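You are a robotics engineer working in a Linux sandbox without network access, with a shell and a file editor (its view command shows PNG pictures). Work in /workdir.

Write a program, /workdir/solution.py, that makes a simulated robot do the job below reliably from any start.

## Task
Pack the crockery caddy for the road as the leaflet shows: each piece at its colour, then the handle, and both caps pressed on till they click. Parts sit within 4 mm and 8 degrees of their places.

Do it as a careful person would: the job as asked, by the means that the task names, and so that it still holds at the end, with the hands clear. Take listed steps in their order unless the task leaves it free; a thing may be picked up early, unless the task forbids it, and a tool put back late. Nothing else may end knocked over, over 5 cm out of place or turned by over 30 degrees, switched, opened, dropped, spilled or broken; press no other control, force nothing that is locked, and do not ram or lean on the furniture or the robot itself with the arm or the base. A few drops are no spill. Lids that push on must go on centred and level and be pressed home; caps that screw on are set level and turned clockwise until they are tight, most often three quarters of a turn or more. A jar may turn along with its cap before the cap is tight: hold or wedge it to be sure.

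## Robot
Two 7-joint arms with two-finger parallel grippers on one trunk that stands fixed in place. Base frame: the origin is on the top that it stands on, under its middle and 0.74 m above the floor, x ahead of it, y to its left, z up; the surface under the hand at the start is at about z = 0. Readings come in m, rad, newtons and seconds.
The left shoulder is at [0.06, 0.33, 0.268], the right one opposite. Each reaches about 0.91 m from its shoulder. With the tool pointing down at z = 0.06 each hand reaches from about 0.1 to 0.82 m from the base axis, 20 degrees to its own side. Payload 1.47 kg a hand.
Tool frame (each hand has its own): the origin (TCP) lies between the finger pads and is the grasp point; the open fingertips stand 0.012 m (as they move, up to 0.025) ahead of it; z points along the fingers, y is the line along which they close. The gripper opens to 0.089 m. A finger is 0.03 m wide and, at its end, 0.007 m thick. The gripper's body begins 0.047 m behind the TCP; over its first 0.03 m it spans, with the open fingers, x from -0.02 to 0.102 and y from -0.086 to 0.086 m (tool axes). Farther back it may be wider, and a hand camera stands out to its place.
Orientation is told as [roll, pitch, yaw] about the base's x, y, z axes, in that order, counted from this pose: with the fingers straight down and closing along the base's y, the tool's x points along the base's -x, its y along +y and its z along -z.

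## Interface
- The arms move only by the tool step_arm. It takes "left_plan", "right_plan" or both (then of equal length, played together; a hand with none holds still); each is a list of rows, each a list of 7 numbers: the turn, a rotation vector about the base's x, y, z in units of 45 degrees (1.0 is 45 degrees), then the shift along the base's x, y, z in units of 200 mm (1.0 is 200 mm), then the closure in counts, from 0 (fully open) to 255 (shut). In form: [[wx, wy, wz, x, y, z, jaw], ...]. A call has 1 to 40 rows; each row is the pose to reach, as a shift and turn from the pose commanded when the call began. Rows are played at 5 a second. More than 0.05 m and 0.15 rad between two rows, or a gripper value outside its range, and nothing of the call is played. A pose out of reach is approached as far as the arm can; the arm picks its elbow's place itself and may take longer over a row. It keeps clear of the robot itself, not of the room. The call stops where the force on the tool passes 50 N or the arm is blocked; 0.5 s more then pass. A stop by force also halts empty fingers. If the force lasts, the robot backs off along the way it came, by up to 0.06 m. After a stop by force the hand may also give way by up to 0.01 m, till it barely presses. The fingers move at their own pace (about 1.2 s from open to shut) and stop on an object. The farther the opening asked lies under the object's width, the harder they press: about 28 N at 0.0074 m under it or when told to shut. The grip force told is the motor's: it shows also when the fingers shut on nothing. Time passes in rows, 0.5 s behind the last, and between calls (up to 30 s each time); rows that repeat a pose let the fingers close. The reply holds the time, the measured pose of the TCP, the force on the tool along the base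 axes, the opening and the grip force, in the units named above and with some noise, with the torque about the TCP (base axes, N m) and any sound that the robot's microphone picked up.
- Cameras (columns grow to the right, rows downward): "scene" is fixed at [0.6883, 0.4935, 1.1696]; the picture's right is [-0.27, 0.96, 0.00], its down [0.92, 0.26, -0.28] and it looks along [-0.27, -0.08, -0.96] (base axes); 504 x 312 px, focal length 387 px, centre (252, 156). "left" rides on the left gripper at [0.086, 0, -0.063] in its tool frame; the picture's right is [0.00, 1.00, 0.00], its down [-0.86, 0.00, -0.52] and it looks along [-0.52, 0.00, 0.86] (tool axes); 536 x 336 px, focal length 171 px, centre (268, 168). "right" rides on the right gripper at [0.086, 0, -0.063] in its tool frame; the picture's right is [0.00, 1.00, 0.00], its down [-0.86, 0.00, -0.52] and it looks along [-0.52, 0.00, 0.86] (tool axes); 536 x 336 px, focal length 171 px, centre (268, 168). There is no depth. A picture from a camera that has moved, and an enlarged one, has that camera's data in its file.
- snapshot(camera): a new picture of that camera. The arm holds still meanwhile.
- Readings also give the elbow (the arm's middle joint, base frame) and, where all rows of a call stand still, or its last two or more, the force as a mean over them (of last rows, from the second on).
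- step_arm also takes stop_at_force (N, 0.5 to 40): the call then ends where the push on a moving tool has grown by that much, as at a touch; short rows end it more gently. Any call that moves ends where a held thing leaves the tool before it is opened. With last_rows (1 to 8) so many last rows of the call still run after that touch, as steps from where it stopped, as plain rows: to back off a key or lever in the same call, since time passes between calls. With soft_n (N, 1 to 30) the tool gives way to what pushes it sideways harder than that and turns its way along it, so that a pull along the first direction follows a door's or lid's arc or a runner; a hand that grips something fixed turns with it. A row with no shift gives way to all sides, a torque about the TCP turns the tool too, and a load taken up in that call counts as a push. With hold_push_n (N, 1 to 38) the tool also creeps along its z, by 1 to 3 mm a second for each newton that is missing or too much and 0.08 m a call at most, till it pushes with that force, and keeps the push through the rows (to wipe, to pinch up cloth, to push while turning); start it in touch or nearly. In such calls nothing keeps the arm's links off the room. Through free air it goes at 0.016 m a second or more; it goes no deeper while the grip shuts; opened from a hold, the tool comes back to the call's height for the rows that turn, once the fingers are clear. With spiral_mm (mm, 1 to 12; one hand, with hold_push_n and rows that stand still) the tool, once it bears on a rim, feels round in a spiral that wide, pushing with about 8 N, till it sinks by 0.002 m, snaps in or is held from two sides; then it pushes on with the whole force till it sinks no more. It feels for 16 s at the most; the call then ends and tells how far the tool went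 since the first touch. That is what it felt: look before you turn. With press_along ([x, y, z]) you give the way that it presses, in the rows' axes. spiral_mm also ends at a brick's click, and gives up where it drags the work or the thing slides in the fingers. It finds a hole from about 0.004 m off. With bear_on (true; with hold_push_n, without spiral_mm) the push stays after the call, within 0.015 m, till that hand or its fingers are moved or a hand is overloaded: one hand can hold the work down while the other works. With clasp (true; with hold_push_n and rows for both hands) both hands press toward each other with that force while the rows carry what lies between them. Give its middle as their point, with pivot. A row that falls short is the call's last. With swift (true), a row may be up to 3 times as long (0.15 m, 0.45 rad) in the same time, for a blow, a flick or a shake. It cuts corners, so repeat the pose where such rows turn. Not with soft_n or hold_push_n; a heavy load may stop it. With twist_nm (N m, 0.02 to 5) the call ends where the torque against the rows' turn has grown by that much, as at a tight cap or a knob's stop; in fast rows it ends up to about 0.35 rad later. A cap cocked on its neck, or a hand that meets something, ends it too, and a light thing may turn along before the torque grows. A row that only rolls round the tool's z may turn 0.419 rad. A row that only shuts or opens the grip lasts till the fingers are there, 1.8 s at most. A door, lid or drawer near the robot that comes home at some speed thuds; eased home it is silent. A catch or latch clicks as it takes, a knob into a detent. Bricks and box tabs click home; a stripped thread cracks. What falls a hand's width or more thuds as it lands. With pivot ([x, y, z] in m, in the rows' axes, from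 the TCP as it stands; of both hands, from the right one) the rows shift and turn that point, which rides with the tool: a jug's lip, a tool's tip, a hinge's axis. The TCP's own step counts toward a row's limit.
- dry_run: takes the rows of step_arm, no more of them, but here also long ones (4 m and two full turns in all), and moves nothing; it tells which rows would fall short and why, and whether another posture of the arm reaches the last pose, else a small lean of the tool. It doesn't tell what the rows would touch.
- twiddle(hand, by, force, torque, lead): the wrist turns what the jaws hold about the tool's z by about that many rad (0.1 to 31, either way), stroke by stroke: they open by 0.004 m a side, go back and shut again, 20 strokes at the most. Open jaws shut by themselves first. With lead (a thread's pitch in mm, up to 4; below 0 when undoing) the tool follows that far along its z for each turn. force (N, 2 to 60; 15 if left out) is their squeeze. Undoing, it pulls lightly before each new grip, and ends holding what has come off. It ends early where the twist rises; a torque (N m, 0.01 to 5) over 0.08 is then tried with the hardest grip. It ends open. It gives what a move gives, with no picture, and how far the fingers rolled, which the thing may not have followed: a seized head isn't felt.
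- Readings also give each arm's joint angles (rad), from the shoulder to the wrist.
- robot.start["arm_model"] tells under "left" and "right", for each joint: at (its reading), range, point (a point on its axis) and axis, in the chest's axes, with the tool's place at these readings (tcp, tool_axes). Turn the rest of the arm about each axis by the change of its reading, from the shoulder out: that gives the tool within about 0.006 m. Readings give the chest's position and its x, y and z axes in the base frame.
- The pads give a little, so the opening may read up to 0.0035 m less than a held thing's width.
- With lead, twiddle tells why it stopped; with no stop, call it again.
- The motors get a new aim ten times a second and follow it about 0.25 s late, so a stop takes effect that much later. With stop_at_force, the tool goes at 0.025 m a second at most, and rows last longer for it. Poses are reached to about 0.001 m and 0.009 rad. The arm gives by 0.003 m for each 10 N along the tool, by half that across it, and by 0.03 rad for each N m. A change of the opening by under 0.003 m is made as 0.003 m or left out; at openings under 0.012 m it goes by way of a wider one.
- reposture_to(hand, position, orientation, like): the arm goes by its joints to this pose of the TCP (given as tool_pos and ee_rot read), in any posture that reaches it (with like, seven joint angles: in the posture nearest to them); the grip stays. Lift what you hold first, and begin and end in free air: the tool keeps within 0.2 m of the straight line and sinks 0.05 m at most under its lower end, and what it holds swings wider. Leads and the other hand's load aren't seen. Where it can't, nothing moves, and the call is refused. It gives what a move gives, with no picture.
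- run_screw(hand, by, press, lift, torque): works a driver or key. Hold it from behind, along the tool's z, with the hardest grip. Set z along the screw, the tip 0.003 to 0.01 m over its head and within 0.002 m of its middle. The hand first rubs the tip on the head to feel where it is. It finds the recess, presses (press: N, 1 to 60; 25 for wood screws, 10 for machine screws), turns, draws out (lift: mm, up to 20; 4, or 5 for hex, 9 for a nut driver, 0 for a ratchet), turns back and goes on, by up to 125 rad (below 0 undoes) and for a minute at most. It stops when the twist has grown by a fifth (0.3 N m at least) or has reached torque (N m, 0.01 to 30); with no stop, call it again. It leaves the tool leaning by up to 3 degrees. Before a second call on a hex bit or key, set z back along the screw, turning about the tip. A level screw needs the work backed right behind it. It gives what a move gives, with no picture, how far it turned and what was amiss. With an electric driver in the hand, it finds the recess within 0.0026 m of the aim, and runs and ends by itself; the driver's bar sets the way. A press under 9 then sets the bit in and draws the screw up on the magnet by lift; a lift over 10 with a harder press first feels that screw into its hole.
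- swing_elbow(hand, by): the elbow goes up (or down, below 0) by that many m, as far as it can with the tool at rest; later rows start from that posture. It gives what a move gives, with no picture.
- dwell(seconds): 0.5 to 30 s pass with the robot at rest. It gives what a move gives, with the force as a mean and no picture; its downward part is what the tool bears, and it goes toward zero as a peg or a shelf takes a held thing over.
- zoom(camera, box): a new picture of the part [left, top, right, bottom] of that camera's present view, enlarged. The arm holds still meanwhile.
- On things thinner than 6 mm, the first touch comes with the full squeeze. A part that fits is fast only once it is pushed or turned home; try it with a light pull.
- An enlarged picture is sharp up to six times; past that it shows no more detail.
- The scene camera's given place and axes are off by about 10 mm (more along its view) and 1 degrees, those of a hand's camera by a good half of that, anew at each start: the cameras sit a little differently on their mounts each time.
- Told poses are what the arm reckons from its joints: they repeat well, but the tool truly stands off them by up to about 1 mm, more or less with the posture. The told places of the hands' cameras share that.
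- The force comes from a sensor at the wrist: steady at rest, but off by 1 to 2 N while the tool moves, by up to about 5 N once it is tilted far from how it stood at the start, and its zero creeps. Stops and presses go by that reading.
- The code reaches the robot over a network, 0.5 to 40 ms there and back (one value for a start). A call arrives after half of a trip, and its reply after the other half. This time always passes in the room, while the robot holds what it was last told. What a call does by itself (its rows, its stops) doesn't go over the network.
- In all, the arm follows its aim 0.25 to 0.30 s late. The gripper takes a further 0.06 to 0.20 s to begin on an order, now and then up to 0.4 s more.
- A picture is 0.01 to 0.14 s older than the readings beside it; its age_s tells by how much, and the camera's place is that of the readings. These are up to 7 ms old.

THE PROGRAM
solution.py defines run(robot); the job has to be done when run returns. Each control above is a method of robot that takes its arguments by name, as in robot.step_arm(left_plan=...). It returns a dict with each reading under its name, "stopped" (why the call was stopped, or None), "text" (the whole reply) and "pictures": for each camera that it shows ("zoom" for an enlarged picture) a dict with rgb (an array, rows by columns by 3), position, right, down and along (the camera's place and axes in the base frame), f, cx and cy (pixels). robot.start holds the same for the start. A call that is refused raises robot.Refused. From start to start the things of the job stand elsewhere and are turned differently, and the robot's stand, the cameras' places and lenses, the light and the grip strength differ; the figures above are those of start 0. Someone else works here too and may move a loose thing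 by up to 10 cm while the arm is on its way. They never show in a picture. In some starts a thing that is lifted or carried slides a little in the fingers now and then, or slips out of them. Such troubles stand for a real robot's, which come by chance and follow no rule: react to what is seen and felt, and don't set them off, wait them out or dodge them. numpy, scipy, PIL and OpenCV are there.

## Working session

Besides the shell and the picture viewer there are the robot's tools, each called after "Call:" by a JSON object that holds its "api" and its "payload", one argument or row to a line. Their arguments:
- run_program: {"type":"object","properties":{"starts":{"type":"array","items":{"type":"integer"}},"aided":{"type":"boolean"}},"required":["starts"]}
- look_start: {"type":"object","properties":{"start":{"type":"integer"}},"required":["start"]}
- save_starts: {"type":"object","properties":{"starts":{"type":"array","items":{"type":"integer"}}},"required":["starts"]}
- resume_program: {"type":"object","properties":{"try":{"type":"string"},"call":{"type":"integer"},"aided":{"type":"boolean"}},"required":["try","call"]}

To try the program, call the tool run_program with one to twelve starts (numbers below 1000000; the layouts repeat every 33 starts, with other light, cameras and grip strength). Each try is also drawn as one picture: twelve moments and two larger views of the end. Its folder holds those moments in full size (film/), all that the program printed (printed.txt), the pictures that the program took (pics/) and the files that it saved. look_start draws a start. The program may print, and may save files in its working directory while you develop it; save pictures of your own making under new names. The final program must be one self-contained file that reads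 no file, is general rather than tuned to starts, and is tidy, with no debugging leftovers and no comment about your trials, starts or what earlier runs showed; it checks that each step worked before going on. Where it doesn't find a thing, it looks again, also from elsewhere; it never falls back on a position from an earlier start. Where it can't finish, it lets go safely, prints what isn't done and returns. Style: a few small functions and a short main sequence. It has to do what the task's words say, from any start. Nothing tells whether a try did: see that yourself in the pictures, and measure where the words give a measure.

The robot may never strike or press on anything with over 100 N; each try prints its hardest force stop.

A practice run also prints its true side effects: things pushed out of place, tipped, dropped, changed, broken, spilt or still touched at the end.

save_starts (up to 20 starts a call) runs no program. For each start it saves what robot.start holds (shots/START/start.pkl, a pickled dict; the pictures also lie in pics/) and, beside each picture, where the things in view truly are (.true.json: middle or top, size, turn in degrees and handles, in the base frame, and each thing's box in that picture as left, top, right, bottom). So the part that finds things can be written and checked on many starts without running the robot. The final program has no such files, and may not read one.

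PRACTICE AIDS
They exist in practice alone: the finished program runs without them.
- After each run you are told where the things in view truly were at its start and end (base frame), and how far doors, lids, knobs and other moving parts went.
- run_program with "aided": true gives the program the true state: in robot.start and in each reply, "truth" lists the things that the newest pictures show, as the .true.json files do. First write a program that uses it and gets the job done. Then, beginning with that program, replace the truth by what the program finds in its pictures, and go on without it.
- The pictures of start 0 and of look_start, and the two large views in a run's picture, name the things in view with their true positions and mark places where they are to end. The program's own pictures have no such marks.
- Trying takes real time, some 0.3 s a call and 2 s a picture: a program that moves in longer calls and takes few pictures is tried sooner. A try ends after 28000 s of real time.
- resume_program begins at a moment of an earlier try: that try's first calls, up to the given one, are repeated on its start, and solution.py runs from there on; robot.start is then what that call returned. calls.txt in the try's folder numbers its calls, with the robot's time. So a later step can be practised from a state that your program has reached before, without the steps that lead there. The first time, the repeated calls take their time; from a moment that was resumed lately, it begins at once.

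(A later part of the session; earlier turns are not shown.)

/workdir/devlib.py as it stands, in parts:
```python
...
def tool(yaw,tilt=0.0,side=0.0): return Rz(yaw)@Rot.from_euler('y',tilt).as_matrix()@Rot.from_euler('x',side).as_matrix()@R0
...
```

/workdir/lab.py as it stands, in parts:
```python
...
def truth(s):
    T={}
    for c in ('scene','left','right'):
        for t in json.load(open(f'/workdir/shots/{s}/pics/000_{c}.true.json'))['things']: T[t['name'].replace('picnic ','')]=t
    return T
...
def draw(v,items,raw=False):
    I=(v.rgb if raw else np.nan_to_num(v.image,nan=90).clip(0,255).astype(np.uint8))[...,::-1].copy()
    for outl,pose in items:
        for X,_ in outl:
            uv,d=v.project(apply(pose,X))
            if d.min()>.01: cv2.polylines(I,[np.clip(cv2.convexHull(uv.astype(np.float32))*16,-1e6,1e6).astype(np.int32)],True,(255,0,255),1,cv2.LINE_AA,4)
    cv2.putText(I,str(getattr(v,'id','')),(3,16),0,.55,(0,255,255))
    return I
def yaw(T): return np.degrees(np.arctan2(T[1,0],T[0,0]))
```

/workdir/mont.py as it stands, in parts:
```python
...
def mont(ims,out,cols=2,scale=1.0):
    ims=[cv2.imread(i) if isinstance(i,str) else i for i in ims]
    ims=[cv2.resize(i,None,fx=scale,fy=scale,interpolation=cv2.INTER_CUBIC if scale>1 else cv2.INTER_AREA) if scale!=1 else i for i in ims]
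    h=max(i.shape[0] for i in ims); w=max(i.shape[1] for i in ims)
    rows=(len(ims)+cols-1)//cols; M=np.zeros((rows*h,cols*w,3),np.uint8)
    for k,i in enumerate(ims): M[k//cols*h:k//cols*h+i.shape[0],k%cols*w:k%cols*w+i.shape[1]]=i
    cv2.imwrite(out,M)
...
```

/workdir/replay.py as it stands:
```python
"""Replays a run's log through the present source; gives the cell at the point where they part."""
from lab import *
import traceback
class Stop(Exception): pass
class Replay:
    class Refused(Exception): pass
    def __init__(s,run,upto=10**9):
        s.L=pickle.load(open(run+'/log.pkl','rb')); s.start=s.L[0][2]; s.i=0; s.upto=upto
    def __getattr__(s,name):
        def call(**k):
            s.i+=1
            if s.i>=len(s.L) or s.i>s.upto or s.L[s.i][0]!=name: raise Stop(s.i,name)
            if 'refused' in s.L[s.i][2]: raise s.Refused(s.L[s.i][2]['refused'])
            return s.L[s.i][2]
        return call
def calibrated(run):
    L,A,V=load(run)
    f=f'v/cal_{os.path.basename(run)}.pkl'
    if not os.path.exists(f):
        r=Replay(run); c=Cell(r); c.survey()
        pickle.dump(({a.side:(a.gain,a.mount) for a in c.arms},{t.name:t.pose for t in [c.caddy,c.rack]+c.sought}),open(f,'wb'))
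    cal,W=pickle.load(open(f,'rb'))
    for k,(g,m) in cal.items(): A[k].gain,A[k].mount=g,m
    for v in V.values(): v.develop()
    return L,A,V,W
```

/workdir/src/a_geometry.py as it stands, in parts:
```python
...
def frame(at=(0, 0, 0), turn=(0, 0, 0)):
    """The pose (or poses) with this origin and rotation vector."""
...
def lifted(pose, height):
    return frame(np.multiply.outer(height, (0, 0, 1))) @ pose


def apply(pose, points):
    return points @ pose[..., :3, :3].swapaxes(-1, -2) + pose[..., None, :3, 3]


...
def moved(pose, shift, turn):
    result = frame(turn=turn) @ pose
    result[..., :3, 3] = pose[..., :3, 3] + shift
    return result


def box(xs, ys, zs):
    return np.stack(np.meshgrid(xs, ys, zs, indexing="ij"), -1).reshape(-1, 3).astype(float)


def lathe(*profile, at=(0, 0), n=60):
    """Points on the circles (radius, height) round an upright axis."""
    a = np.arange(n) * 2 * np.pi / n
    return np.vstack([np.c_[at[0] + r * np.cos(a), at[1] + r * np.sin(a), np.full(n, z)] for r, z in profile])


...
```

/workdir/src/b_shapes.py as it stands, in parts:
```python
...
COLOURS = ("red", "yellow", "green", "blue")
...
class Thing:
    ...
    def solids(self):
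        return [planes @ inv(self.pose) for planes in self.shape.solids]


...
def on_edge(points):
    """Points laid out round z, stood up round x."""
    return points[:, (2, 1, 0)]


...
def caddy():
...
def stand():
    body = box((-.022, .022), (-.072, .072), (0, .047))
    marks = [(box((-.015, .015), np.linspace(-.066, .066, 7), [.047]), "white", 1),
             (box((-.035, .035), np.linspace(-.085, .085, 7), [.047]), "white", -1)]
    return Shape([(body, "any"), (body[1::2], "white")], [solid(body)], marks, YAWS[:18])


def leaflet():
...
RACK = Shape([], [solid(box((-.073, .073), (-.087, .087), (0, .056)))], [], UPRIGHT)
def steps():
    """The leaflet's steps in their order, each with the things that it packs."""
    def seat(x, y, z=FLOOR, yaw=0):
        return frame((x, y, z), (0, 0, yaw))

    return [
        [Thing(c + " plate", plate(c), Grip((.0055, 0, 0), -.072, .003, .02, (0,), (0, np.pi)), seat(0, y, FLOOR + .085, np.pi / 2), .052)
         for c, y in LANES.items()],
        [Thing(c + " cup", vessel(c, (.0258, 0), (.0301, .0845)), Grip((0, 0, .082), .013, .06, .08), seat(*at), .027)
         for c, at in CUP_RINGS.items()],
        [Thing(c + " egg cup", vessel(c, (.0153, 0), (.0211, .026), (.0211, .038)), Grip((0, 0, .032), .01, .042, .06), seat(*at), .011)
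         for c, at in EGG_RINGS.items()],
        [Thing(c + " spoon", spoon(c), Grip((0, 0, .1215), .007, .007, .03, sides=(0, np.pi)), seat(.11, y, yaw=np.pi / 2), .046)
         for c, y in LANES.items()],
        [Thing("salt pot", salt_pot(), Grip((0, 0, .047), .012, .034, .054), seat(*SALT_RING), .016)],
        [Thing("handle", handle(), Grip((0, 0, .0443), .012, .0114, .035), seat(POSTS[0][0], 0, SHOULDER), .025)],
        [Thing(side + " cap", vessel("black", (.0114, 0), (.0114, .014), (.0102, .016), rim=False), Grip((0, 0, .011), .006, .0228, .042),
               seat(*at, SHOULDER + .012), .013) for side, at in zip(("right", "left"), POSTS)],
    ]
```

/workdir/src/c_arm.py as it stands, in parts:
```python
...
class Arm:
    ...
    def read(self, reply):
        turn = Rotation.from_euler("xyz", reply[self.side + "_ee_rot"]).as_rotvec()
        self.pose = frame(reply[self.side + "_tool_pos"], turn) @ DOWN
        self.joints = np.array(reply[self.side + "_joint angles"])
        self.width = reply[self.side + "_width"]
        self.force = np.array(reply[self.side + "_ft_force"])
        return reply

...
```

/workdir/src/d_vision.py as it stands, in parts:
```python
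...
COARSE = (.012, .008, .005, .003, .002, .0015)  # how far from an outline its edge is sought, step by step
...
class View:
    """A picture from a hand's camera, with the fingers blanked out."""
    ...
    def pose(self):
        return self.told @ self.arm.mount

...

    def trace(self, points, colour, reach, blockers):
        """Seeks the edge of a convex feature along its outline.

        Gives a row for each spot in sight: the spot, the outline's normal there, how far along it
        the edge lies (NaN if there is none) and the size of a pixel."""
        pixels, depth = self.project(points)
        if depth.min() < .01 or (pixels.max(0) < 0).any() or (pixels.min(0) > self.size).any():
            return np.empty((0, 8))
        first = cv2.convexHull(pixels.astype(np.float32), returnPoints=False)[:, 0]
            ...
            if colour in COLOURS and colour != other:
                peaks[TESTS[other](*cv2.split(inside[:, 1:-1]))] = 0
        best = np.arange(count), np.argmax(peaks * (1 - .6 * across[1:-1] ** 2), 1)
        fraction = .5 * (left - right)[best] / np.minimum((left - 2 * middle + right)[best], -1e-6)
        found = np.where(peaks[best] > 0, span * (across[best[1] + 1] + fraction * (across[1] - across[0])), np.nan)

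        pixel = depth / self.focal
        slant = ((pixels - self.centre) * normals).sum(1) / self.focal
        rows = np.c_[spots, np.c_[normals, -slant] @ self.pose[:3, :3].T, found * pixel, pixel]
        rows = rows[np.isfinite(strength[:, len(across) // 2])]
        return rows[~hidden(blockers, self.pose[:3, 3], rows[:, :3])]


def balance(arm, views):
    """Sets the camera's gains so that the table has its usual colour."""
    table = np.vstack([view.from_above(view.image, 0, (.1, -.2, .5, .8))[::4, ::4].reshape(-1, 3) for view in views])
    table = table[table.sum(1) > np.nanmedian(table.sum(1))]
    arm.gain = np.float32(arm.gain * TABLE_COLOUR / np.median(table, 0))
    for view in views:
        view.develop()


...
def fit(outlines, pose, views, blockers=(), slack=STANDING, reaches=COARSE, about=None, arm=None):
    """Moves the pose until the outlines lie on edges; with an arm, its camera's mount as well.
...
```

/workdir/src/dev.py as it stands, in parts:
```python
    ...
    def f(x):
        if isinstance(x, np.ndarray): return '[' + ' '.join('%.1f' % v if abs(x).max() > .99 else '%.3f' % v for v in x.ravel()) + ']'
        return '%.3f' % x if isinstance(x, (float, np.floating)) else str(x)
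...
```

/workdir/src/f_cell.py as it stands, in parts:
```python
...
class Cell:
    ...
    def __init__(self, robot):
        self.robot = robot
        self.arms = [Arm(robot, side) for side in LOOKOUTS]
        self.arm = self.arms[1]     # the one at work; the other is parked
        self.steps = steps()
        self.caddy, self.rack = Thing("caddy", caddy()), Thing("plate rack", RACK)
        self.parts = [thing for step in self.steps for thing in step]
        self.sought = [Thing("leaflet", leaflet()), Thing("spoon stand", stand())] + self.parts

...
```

```bash
cd /workdir && cat > ba.py <<'E'
from replay import *
import re
src=open('src/d_vision.py').read()
code=src[src.index('    def trace('):src.index('def balance')].replace('found * pixel, pixel]','found * pixel, pixel, first[side], second[side], part]').replace('(0, 8)','(0, 11)')
exec('class X:\n'+code); View.trace2=X.trace
P=dict(cup0=.0258,cup1=.0301,cuph=.0845,egg0=.0153,egg1=.0211,eggk=.026,eggh=.038,salt0=.017,salt1=.0171,saltk=.048,saltl=.055,salt2=.0132,salth=.061,
 cap0=.0114,capk=.014,cap1=.0102,caph=.016,stem=.0058,stemh=.0765,bowlz=.1215,bowla=.0243,bowlb=.016,bowlx=.0034,bowld=.0074,
 hw=.0127,hl=.1,ht=.0118,ar=.0057,az=.0443,holer=.0052,holey=.084,
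 ringy=.1249,cx1=.0251,ex0=.097,ex1=.155,sx=.157,cr=.0318,cz=.0335,er=.0206,ez=.0175,sr=.0212,sz=.022,t0=.1229,t1=.1289,tz=.0523,u0=.0833,u1=.086,uz=.0582,tw=.011,pitch=.036,cx0=-.0487,
 px=-.012,py=.084,pr=.0045,pz=.2055,postr=.007,postz=.181,fx=.1305,f0=.033,f1=.046,fw=.011)
def model(n,p):
    p=types.SimpleNamespace(**p); c=n.split()[0]
    if 'egg' in n: return [(lathe((p.egg0,0),(p.egg1,p.eggk),(p.egg1,p.eggh)),c),(lathe((p.egg1,p.eggh)),c)]
    if 'cup' in n: return [(lathe((p.cup0,0),(p.cup1,p.cuph)),c),(lathe((p.cup1,p.cuph)),c)]
    if 'salt' in n: lid=(p.salt1,p.saltk),(p.salt1,p.saltl),(p.salt2,p.salth); return [(lathe(*x),'any') for x in(lid,lid[2:],((p.salt0,0),lid[0]))]
    if 'cap' in n: return [(lathe((p.cap0,0),(p.cap0,p.capk),(p.cap1,p.caph)),'black')]
    if 'spoon' in n: return [(lathe((p.stem,0),(p.stem,p.stemh)),c),(on_edge(lathe(*[(k,p.bowlx-p.bowld*(1-k*k)) for k in(1,.8,.55,.2)],n=40))*(1,p.bowlb,p.bowla)+(0,0,p.bowlz),'any')]
    if n=='handle': return [(box((-p.hw,p.hw),(-p.hl,p.hl),(0,p.ht)),'wood'),(lathe((p.ar,-.04),(p.ar,.04))[:,(0,2,1)]+(0,0,p.az),'black')]+[(lathe((p.holer,p.ht),at=(0,y)),'black') for y in(-p.holey,p.holey)]
    if n=='caddy':
        y=p.ringy; o=[(lathe((p.cr,p.cz),at=a),c) for c,a in dict(red=(p.cx0,-y),blue=(p.cx0,y),yellow=(p.cx1,-y),green=(p.cx1,y)).items()]
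        o+=[(lathe((p.er,p.ez),at=a),c) for c,a in dict(red=(p.ex1,-y),blue=(p.ex1,y),yellow=(p.ex0,-y),green=(p.ex0,y)).items()]+[(lathe((p.sr,p.sz),at=(p.sx,0)),'white')]
        for k,c in enumerate(COLOURS):
            y=(k-1.5)*p.pitch
            for xs,z in[((p.t0,p.t1),p.tz),((p.u0,p.u1),p.uz),((-p.u1,-p.u0),p.uz)]: o.append((box(xs,(y-p.tw,y+p.tw),[z]),c))
        return o
K=list(P)
def stops(run):
    """(views of one stop, things standing on the table then, things packed then)"""
    L,A,V,W=calibrated(run); notes=open(run+'/notes.txt').read()
    taken={m[2]:int(m[1]) for m in re.finditer(r'^ *(\d+) ([a-z][a-z ]+?) \d',notes,re.M)}
    grips=[int(m[1]) for m in re.finditer(r'^ *(\d+)   width',notes,re.M)]; seats=[int(m[1]) for m in re.finditer(r'^ *(\d+)   seated',notes,re.M)]
    G={}
    for i,v in V.items():
        if v.wide: k=i
        G.setdefault(k,[]).append(v)
    grip={n:min([g for g in grips if g>i]+[10**6]) for n,i in taken.items()}; seat={n:min([g for g in seats if g>i]+[10**6]) for n,i in taken.items()}
    return A,W,G,grip,seat
A,W,G,grip,seat=stops(sys.argv[1])
TH={t.name:t for g in steps() for t in g}; TH['caddy']=Thing('caddy',caddy()); TH['leaflet']=Thing('leaflet',leaflet()); TH['spoon stand']=Thing('s',stand()); TH['plate rack']=Thing('r',RACK)
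G={k:v for k,v in G.items() if not any(grip[n]<k<seat[n]-3 for n in grip)}
names=[n for n in W if model(n,P) and 'stand' not in n]
o_n={n:len(K)+3*i for i,n in enumerate(names)}; o_a={a:len(K)+3*len(names)+6*i for i,a in enumerate(A)}; o_g={k:len(K)+3*len(names)+12+6*i for i,k in enumerate(G)}
N=len(K)+3*len(names)+12+6*len(G); sig=np.r_[[.003]*len(K),[.01,.01,.1]*len(names),[.02]*12,([.0004]*3+[.0012]*3)*len(G)]; sig[K.index('cx0')]=1e-6
tot=np.zeros(N); print(N,len(G))
for it,reach in enumerate((.003,.002,.002,.0015,.0015)):
    M={n:model(n,P) for n in names}
    D={n:{} for n in names}
    for j,k in enumerate(K):
        for n in names:
            d=[(b[0]-a[0])/1e-5 for a,b in zip(M[n],model(n,{**P,k:P[k]+1e-5}))]
            if any(abs(x).max()>0 for x in d): D[n][j]=d
    H=np.diag(sig**-2.); g=-tot/sig**2; res={}
    for k,vs in G.items():
        for n,t in TH.items(): t.pose=W[n] if grip.get(n,10**6)>k else W['caddy']@lifted(t.seat,.0015)
        for n in names:
            if grip.get(n,10**6)<k: continue
            bl=[a.foot for a in A.values()]+[x for m,t in TH.items() if m!=n for x in t.solids()]
            for v in vs:
                if norm(v.pose[:3,3]-W[n][:3,3])>.5: continue
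                for oi,(pts,c) in enumerate(M[n]):
                    if n=='caddy' and oi<9 and k>grip['red cup'] and False: continue
                    r=v.trace2(apply(W[n],pts),c,reach,bl); r=r[np.isfinite(r[:,6])]
                    if not len(r): continue
                    s,nr=r[:,:3],r[:,3:6]; J=np.zeros((len(r),N)); f,e,pt=r[:,8].astype(int),r[:,9].astype(int),r[:,10:]
                    for j,d in D[n].items(): J[:,j]=((d[oi][f]*(1-pt)+d[oi][e]*pt)@W[n][:3,:3].T*nr).sum(1)
                    J[:,o_n[n]:o_n[n]+3]=np.c_[nr[:,:2],np.cross(s-W[n][:3,3],nr)[:,2]]
                    cam=-np.c_[nr@v.pose[:3,:3],np.cross(s-v.pose[:3,3],nr)@v.pose[:3,:3]]
                    J[:,o_a[v.arm.side]:o_a[v.arm.side]+6]=cam; J[:,o_g[k]:o_g[k]+6]=cam
                    sd=np.hypot(.5*r[:,7],.0002); w=1/sd**2/(1+(r[:,6]/np.maximum(sd,reach/5))**2)**2/4
                    u=np.flatnonzero(abs(J).max(0)); Ju=J[:,u]; H[np.ix_(u,u)]+=Ju.T*w@Ju; g[u]+=Ju.T@(w*r[:,6]); res.setdefault(n.split()[-1],[]).append(r[:,6]/r[:,7])
    d=np.linalg.solve(H,g); tot+=d
    for j,k in enumerate(K): P[k]+=d[j]
    for n in names: x=d[o_n[n]:]; W[n]=moved(W[n],(x[0],x[1],0),(0,0,x[2]))
    for a in A: x=d[o_a[a]:]; A[a].mount=A[a].mount@frame(x[:3],x[3:6])
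    for k,vs in G.items():
        x=d[o_g[k]:]
        for v in vs: v.told=v.told@frame(x[:3],x[3:6])
    print(it,{n:round(float(np.median(abs(np.concatenate(r)))),2) for n,r in res.items()},flush=True)
sd=np.sqrt(np.diag(np.linalg.inv(H)))
print(' '.join('%s=%.2f(%+.1f)'%(k,P[k]*1000,tot[j]*1000) for j,k in enumerate(K) if sd[j]<.002))
for a in A: print(a,tot[o_a[a]:o_a[a]+6]*1000)
E=np.array([tot[o_g[k]:o_g[k]+6] for k in G]); print('stop errors',E.std(0)*1000, W['caddy'][:2,3],yaw(W['caddy']))
T=truth(int(sys.argv[1].split('start')[1])%33); print(np.array([(W[n][:2,3]-T[n]['centre'][:2])*1000 for n in names if n in T]).round(1).T)
E
time python ba.py runs/009_start1
```

```text
436 52
0 {'cup': 0.55, 'caddy': 0.58, 'handle': 0.31, 'spoon': 0.58, 'cap': 0.68, 'pot': 0.5}
1 {'cup': 0.31, 'caddy': 0.31, 'handle': 0.2, 'spoon': 0.38, 'cap': 0.21, 'pot': 0.25}
2 {'cup': 0.25, 'caddy': 0.26, 'handle': 0.18, 'spoon': 0.34, 'cap': 0.15, 'pot': 0.21}
3 {'cup': 0.24, 'caddy': 0.24, 'handle': 0.17, 'spoon': 0.32, 'cap': 0.15, 'pot': 0.2}
4 {'cup': 0.23, 'caddy': 0.24, 'handle': 0.17, 'spoon': 0.32, 'cap': 0.16, 'pot': 0.19}
cup0=25.69(-0.1) cup1=30.06(-0.0) cuph=84.25(-0.2) egg0=15.83(+0.5) egg1=21.07(-0.0) eggk=31.43(+5.4) eggh=37.12(-0.9) salt0=17.02(+0.0) salt1=17.18(+0.1) saltk=47.11(-0.9) saltl=55.10(+0.1) salt2=12.96(-0.2) salth=60.13(-0.9) cap0=11.32(-0.1) capk=14.30(+0.3) cap1=9.51(-0.7) caph=16.64(+0.6) stem=5.62(-0.2) stemh=75.13(-1.4) bowlz=120.22(-1.3) bowla=24.15(-0.2) bowlb=15.92(-0.1) bowlx=3.46(+0.1) bowld=7.43(+0.0) hw=12.87(+0.2) hl=99.81(-0.2) ht=10.98(-0.8) ar=5.82(+0.1) az=42.95(-1.4) holer=5.24(+0.0) holey=84.04(+0.0) ringy=125.11(+0.2) cx1=25.15(+0.0) ex0=97.25(+0.3) ex1=155.23(+0.2) sx=157.41(+0.4) cr=31.94(+0.1) cz=32.31(-1.2) er=20.61(+0.0) ez=16.34(-1.2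) sr=21.41(+0.2) sz=20.67(-1.3) t0=123.11(+0.2) t1=129.14(+0.2) tz=51.20(-1.1) u0=83.66(+0.4) u1=86.14(+0.1) uz=57.00(-1.2) tw=11.02(+0.0) pitch=36.05(+0.0) cx0=-48.70(-0.0)
left [-0.0107 -0.765   1.0491 -0.22   -0.0162 -0.7962]
right [-0.5709 -0.5737  0.5042  0.0886  1.2698 -2.0762]
stop errors [0.1643 0.1718 0.1412 0.3361 0.3686 0.4275] [0.2676 0.3006] 0.1304610592939601
[[-0.5 -1.6 -0.5 -0.9  0.1  0.9  0.4  0.8 -1.1 -0.7 -0.5 -1.2]
 [ 0.7  0.9  0.4  1.4  0.5  1.1  0.8  0.3  1.   0.8  0.5  1. ]]
real	0m35.938s
user	0m35.381s
sys	0m2.192s
```

```bash
cd /workdir && cat > t4.py <<'E'
from replay import *
import re
run='runs/009_start1'
L,A,V,W=calibrated(run)
TH={t.name:t for g in steps() for t in g}
notes=open(run+'/notes.txt').read()
taken={m[2]:int(m[1]) for m in re.finditer(r'^ *(\d+) ([a-z][a-z ]+?) \d',notes,re.M)}
def tr(i,n):
    for t in L[i][2]['truth']:
        if t['name'].replace('picnic ','')==n: return t
ims=[]
for n,i0 in taken.items():
    t=TH[n]; sn=[i for i in V if i>i0 and V[i].wide][:3]
    if len(sn)<3 or not tr(sn[1],n): continue
    grip=next(i for i in range(sn[0],999) if L[i][2].get('left_gripper_force',0)>15); a=A['left']; a.read(L[grip][2]); T0=a.pose
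    vs=[V[sn[0]],V[sn[0]+1]]; p0=fit(t.shape.outlines,W[n],vs,[],t.shape.slack,COARSE[1:]); hold=inv(p0)@T0
    c=np.zeros((1,3)) if 'plate' in n else t.shape.middle
    o=[]
    for k in sn[1:]:
        vs=[V[k],V[k+1]]; tool=vs[0].tool; p1=tool@inv(hold); T=tr(k,n)
        p2=fit(t.shape.outlines,p1,vs,[],(.004,.0003,.004,.03,.05,.03),COARSE[1:],about=tool)
        R=tool[:3,:3]; ax=0 if 'plate' in n else 2
        o+=['geo',((apply(p1,c)[0]-T['centre'])*1000).round(1),'fit',((apply(p2,c)[0]-T['centre'])*1000).round(1),'tilt',T['tilt'],round(np.degrees(np.arccos(p1[2,ax])),1),round(np.degrees(np.arccos(p2[2,ax])),1),'|']
    print('%-13s'%n,*o)
    if n in('red cup','green plate','red spoon','salt pot'): ims+= [draw(vs[1],[(t.shape.outlines,p2)],True)]
mont(ims,'v/a.png',2,1.6)
E
python t4.py
```

```text
red plate     geo [-0.  -4.1  0.1] fit [-4.6 -3.  -0.9] tilt 84 86.2 85.2 | geo [-0.  -4.6  1.3] fit [-3.3 -2.1  0.6] tilt 89 91.1 89.3 |
yellow plate  geo [ 1.1 -4.4  0.5] fit [ 0.4 -2.9 -1.2] tilt 84 86.2 85.4 | geo [-0.  -4.3  0.6] fit [-0.3 -1.7 -0. ] tilt 89 91.3 89.5 |
green plate   geo [ 0.6 -5.2 -0.1] fit [ 0.1 -2.6  1. ] tilt 83 86.2 84.7 | geo [-0.1 -4.9  0.8] fit [-1.2 -2.5 -1.1] tilt 89 91.1 89.2 |
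blue plate    geo [ 0.5 -4.6  0.3] fit [ 0.3 -2.5  0.3] tilt 83 86.0 84.7 | geo [-0.2 -4.   1.4] fit [-5.1 -0.6  0.2] tilt 88 91.0 88.8 |
red cup       geo [-1.3  0.4 -0.3] fit [-1.5  1.   2.2] tilt 0 0.0 1.9 | geo [ 0.6  0.4 -0.5] fit [-0.2 -0.5  2.5] tilt 2 1.8 0.6 |
blue cup      geo [-1.   1.  -0.8] fit [-1.7  1.8  1.1] tilt 0 0.0 0.8 | geo [-0.3  0.7 -1. ] fit [-0.5  1.5  0.7] tilt 1 0.7 0.3 |
yellow cup    geo [-1.3  1.7 -0.1] fit [-1.1  1.3  2.6] tilt 0 0.1 2.1 | geo [-0.9  1.  -0.8] fit [-0.1  0.1  1.7] tilt 2 2.1 0.1 |
green cup     geo [-0.8 -0.1 -0.3] fit [-1.2  0.3  2.2] tilt 0 0.0 2.3 | geo [-0.2  0.6 -1. ] fit [-0.   1.   2.1] tilt 2 2.1 0.2 |
red egg cup   geo [ 0.1  0.9 -0.4] fit [-0.2  0.9  0.2] tilt 0 0.4 1.0 | geo [-0.3  0.9 -0.2] fit [0.2 0.9 0.9] tilt 0 0.3 0.6 |
yellow egg cup geo [0.5 1.1 0.3] fit [0.5 1.1 0.7] tilt 0 0.1 0.1 | geo [-0.8  0.6  0.3] fit [-0.8  0.5  0.8] tilt 0 0.3 0.1 |
green egg cup geo [1.1 0.3 0.1] fit [1.3 0.7 0.3] tilt 0 0.1 0.3 | geo [-0.5  1.2 -0.2] fit [-0.9  1.1  0.2] tilt 0 0.3 0.4 |
blue egg cup  geo [-0.  -0.2 -0.1] fit [ 0.2  0.3 -0.1] tilt 0 nan 0.3 | geo [-0.9  0.3  0.3] fit [0.1 0.8 1. ] tilt 0 0.3 0.4 |
red spoon     geo [ 0.5  1.3 -0.9] fit [-0.8  1.6  0.9] tilt 0 0.0 0.4 | geo [-0.8  1.  -1. ] fit [1.9 0.8 0.4] tilt 0 0.4 1.6 |
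yellow spoon  geo [-0.1  0.4  1.2] fit [-0.3  0.4  0.4] tilt 0 0.0 0.7 | geo [1.  0.6 1.1] fit [1.4 0.4 1.5] tilt 0 0.5 0.3 |
green spoon   geo [-0.2  2.2  1.6] fit [-1.   1.7  0.9] tilt 0 0.1 0.6 | geo [-1.   1.5  1.6] fit [-0.2  1.1  1.1] tilt 0 0.5 0.2 |
blue spoon    geo [-0.6  0.3  0.2] fit [-1.5  1.1 -1.6] tilt 0 0.1 0.7 | geo [-0.5 -0.2  0.9] fit [-1.1  0.5 -0.3] tilt 1 0.9 0.5 |/workdir/t4.py:23: RuntimeWarning: invalid value encountered in arccos
  o+=['geo',((apply(p1,c)[0]-T['centre'])*1000).round(1),'fit',((apply(p2,c)[0]-T['centre'])*1000).round(1),'tilt',T['tilt'],round(np.degrees(np.arccos(p1[2,ax])),1),round(np.degrees(np.arccos(p2[2,ax])),1),'|']
Traceback (most recent call last):
  File "/workdir/t4.py", line 23, in <module>
    o+=['geo',((apply(p1,c)[0]-T['centre'])*1000).round(1),'fit',((apply(p2,c)[0]-T['centre'])*1000).round(1),'tilt',T['tilt'],round(np.degrees(np.arccos(p1[2,ax])),1),round(np.degrees(np.arccos(p2[2,ax])),1),'|']
                               ~^^^^^^^^^^
TypeError: 'NoneType' object is not subscriptable
```

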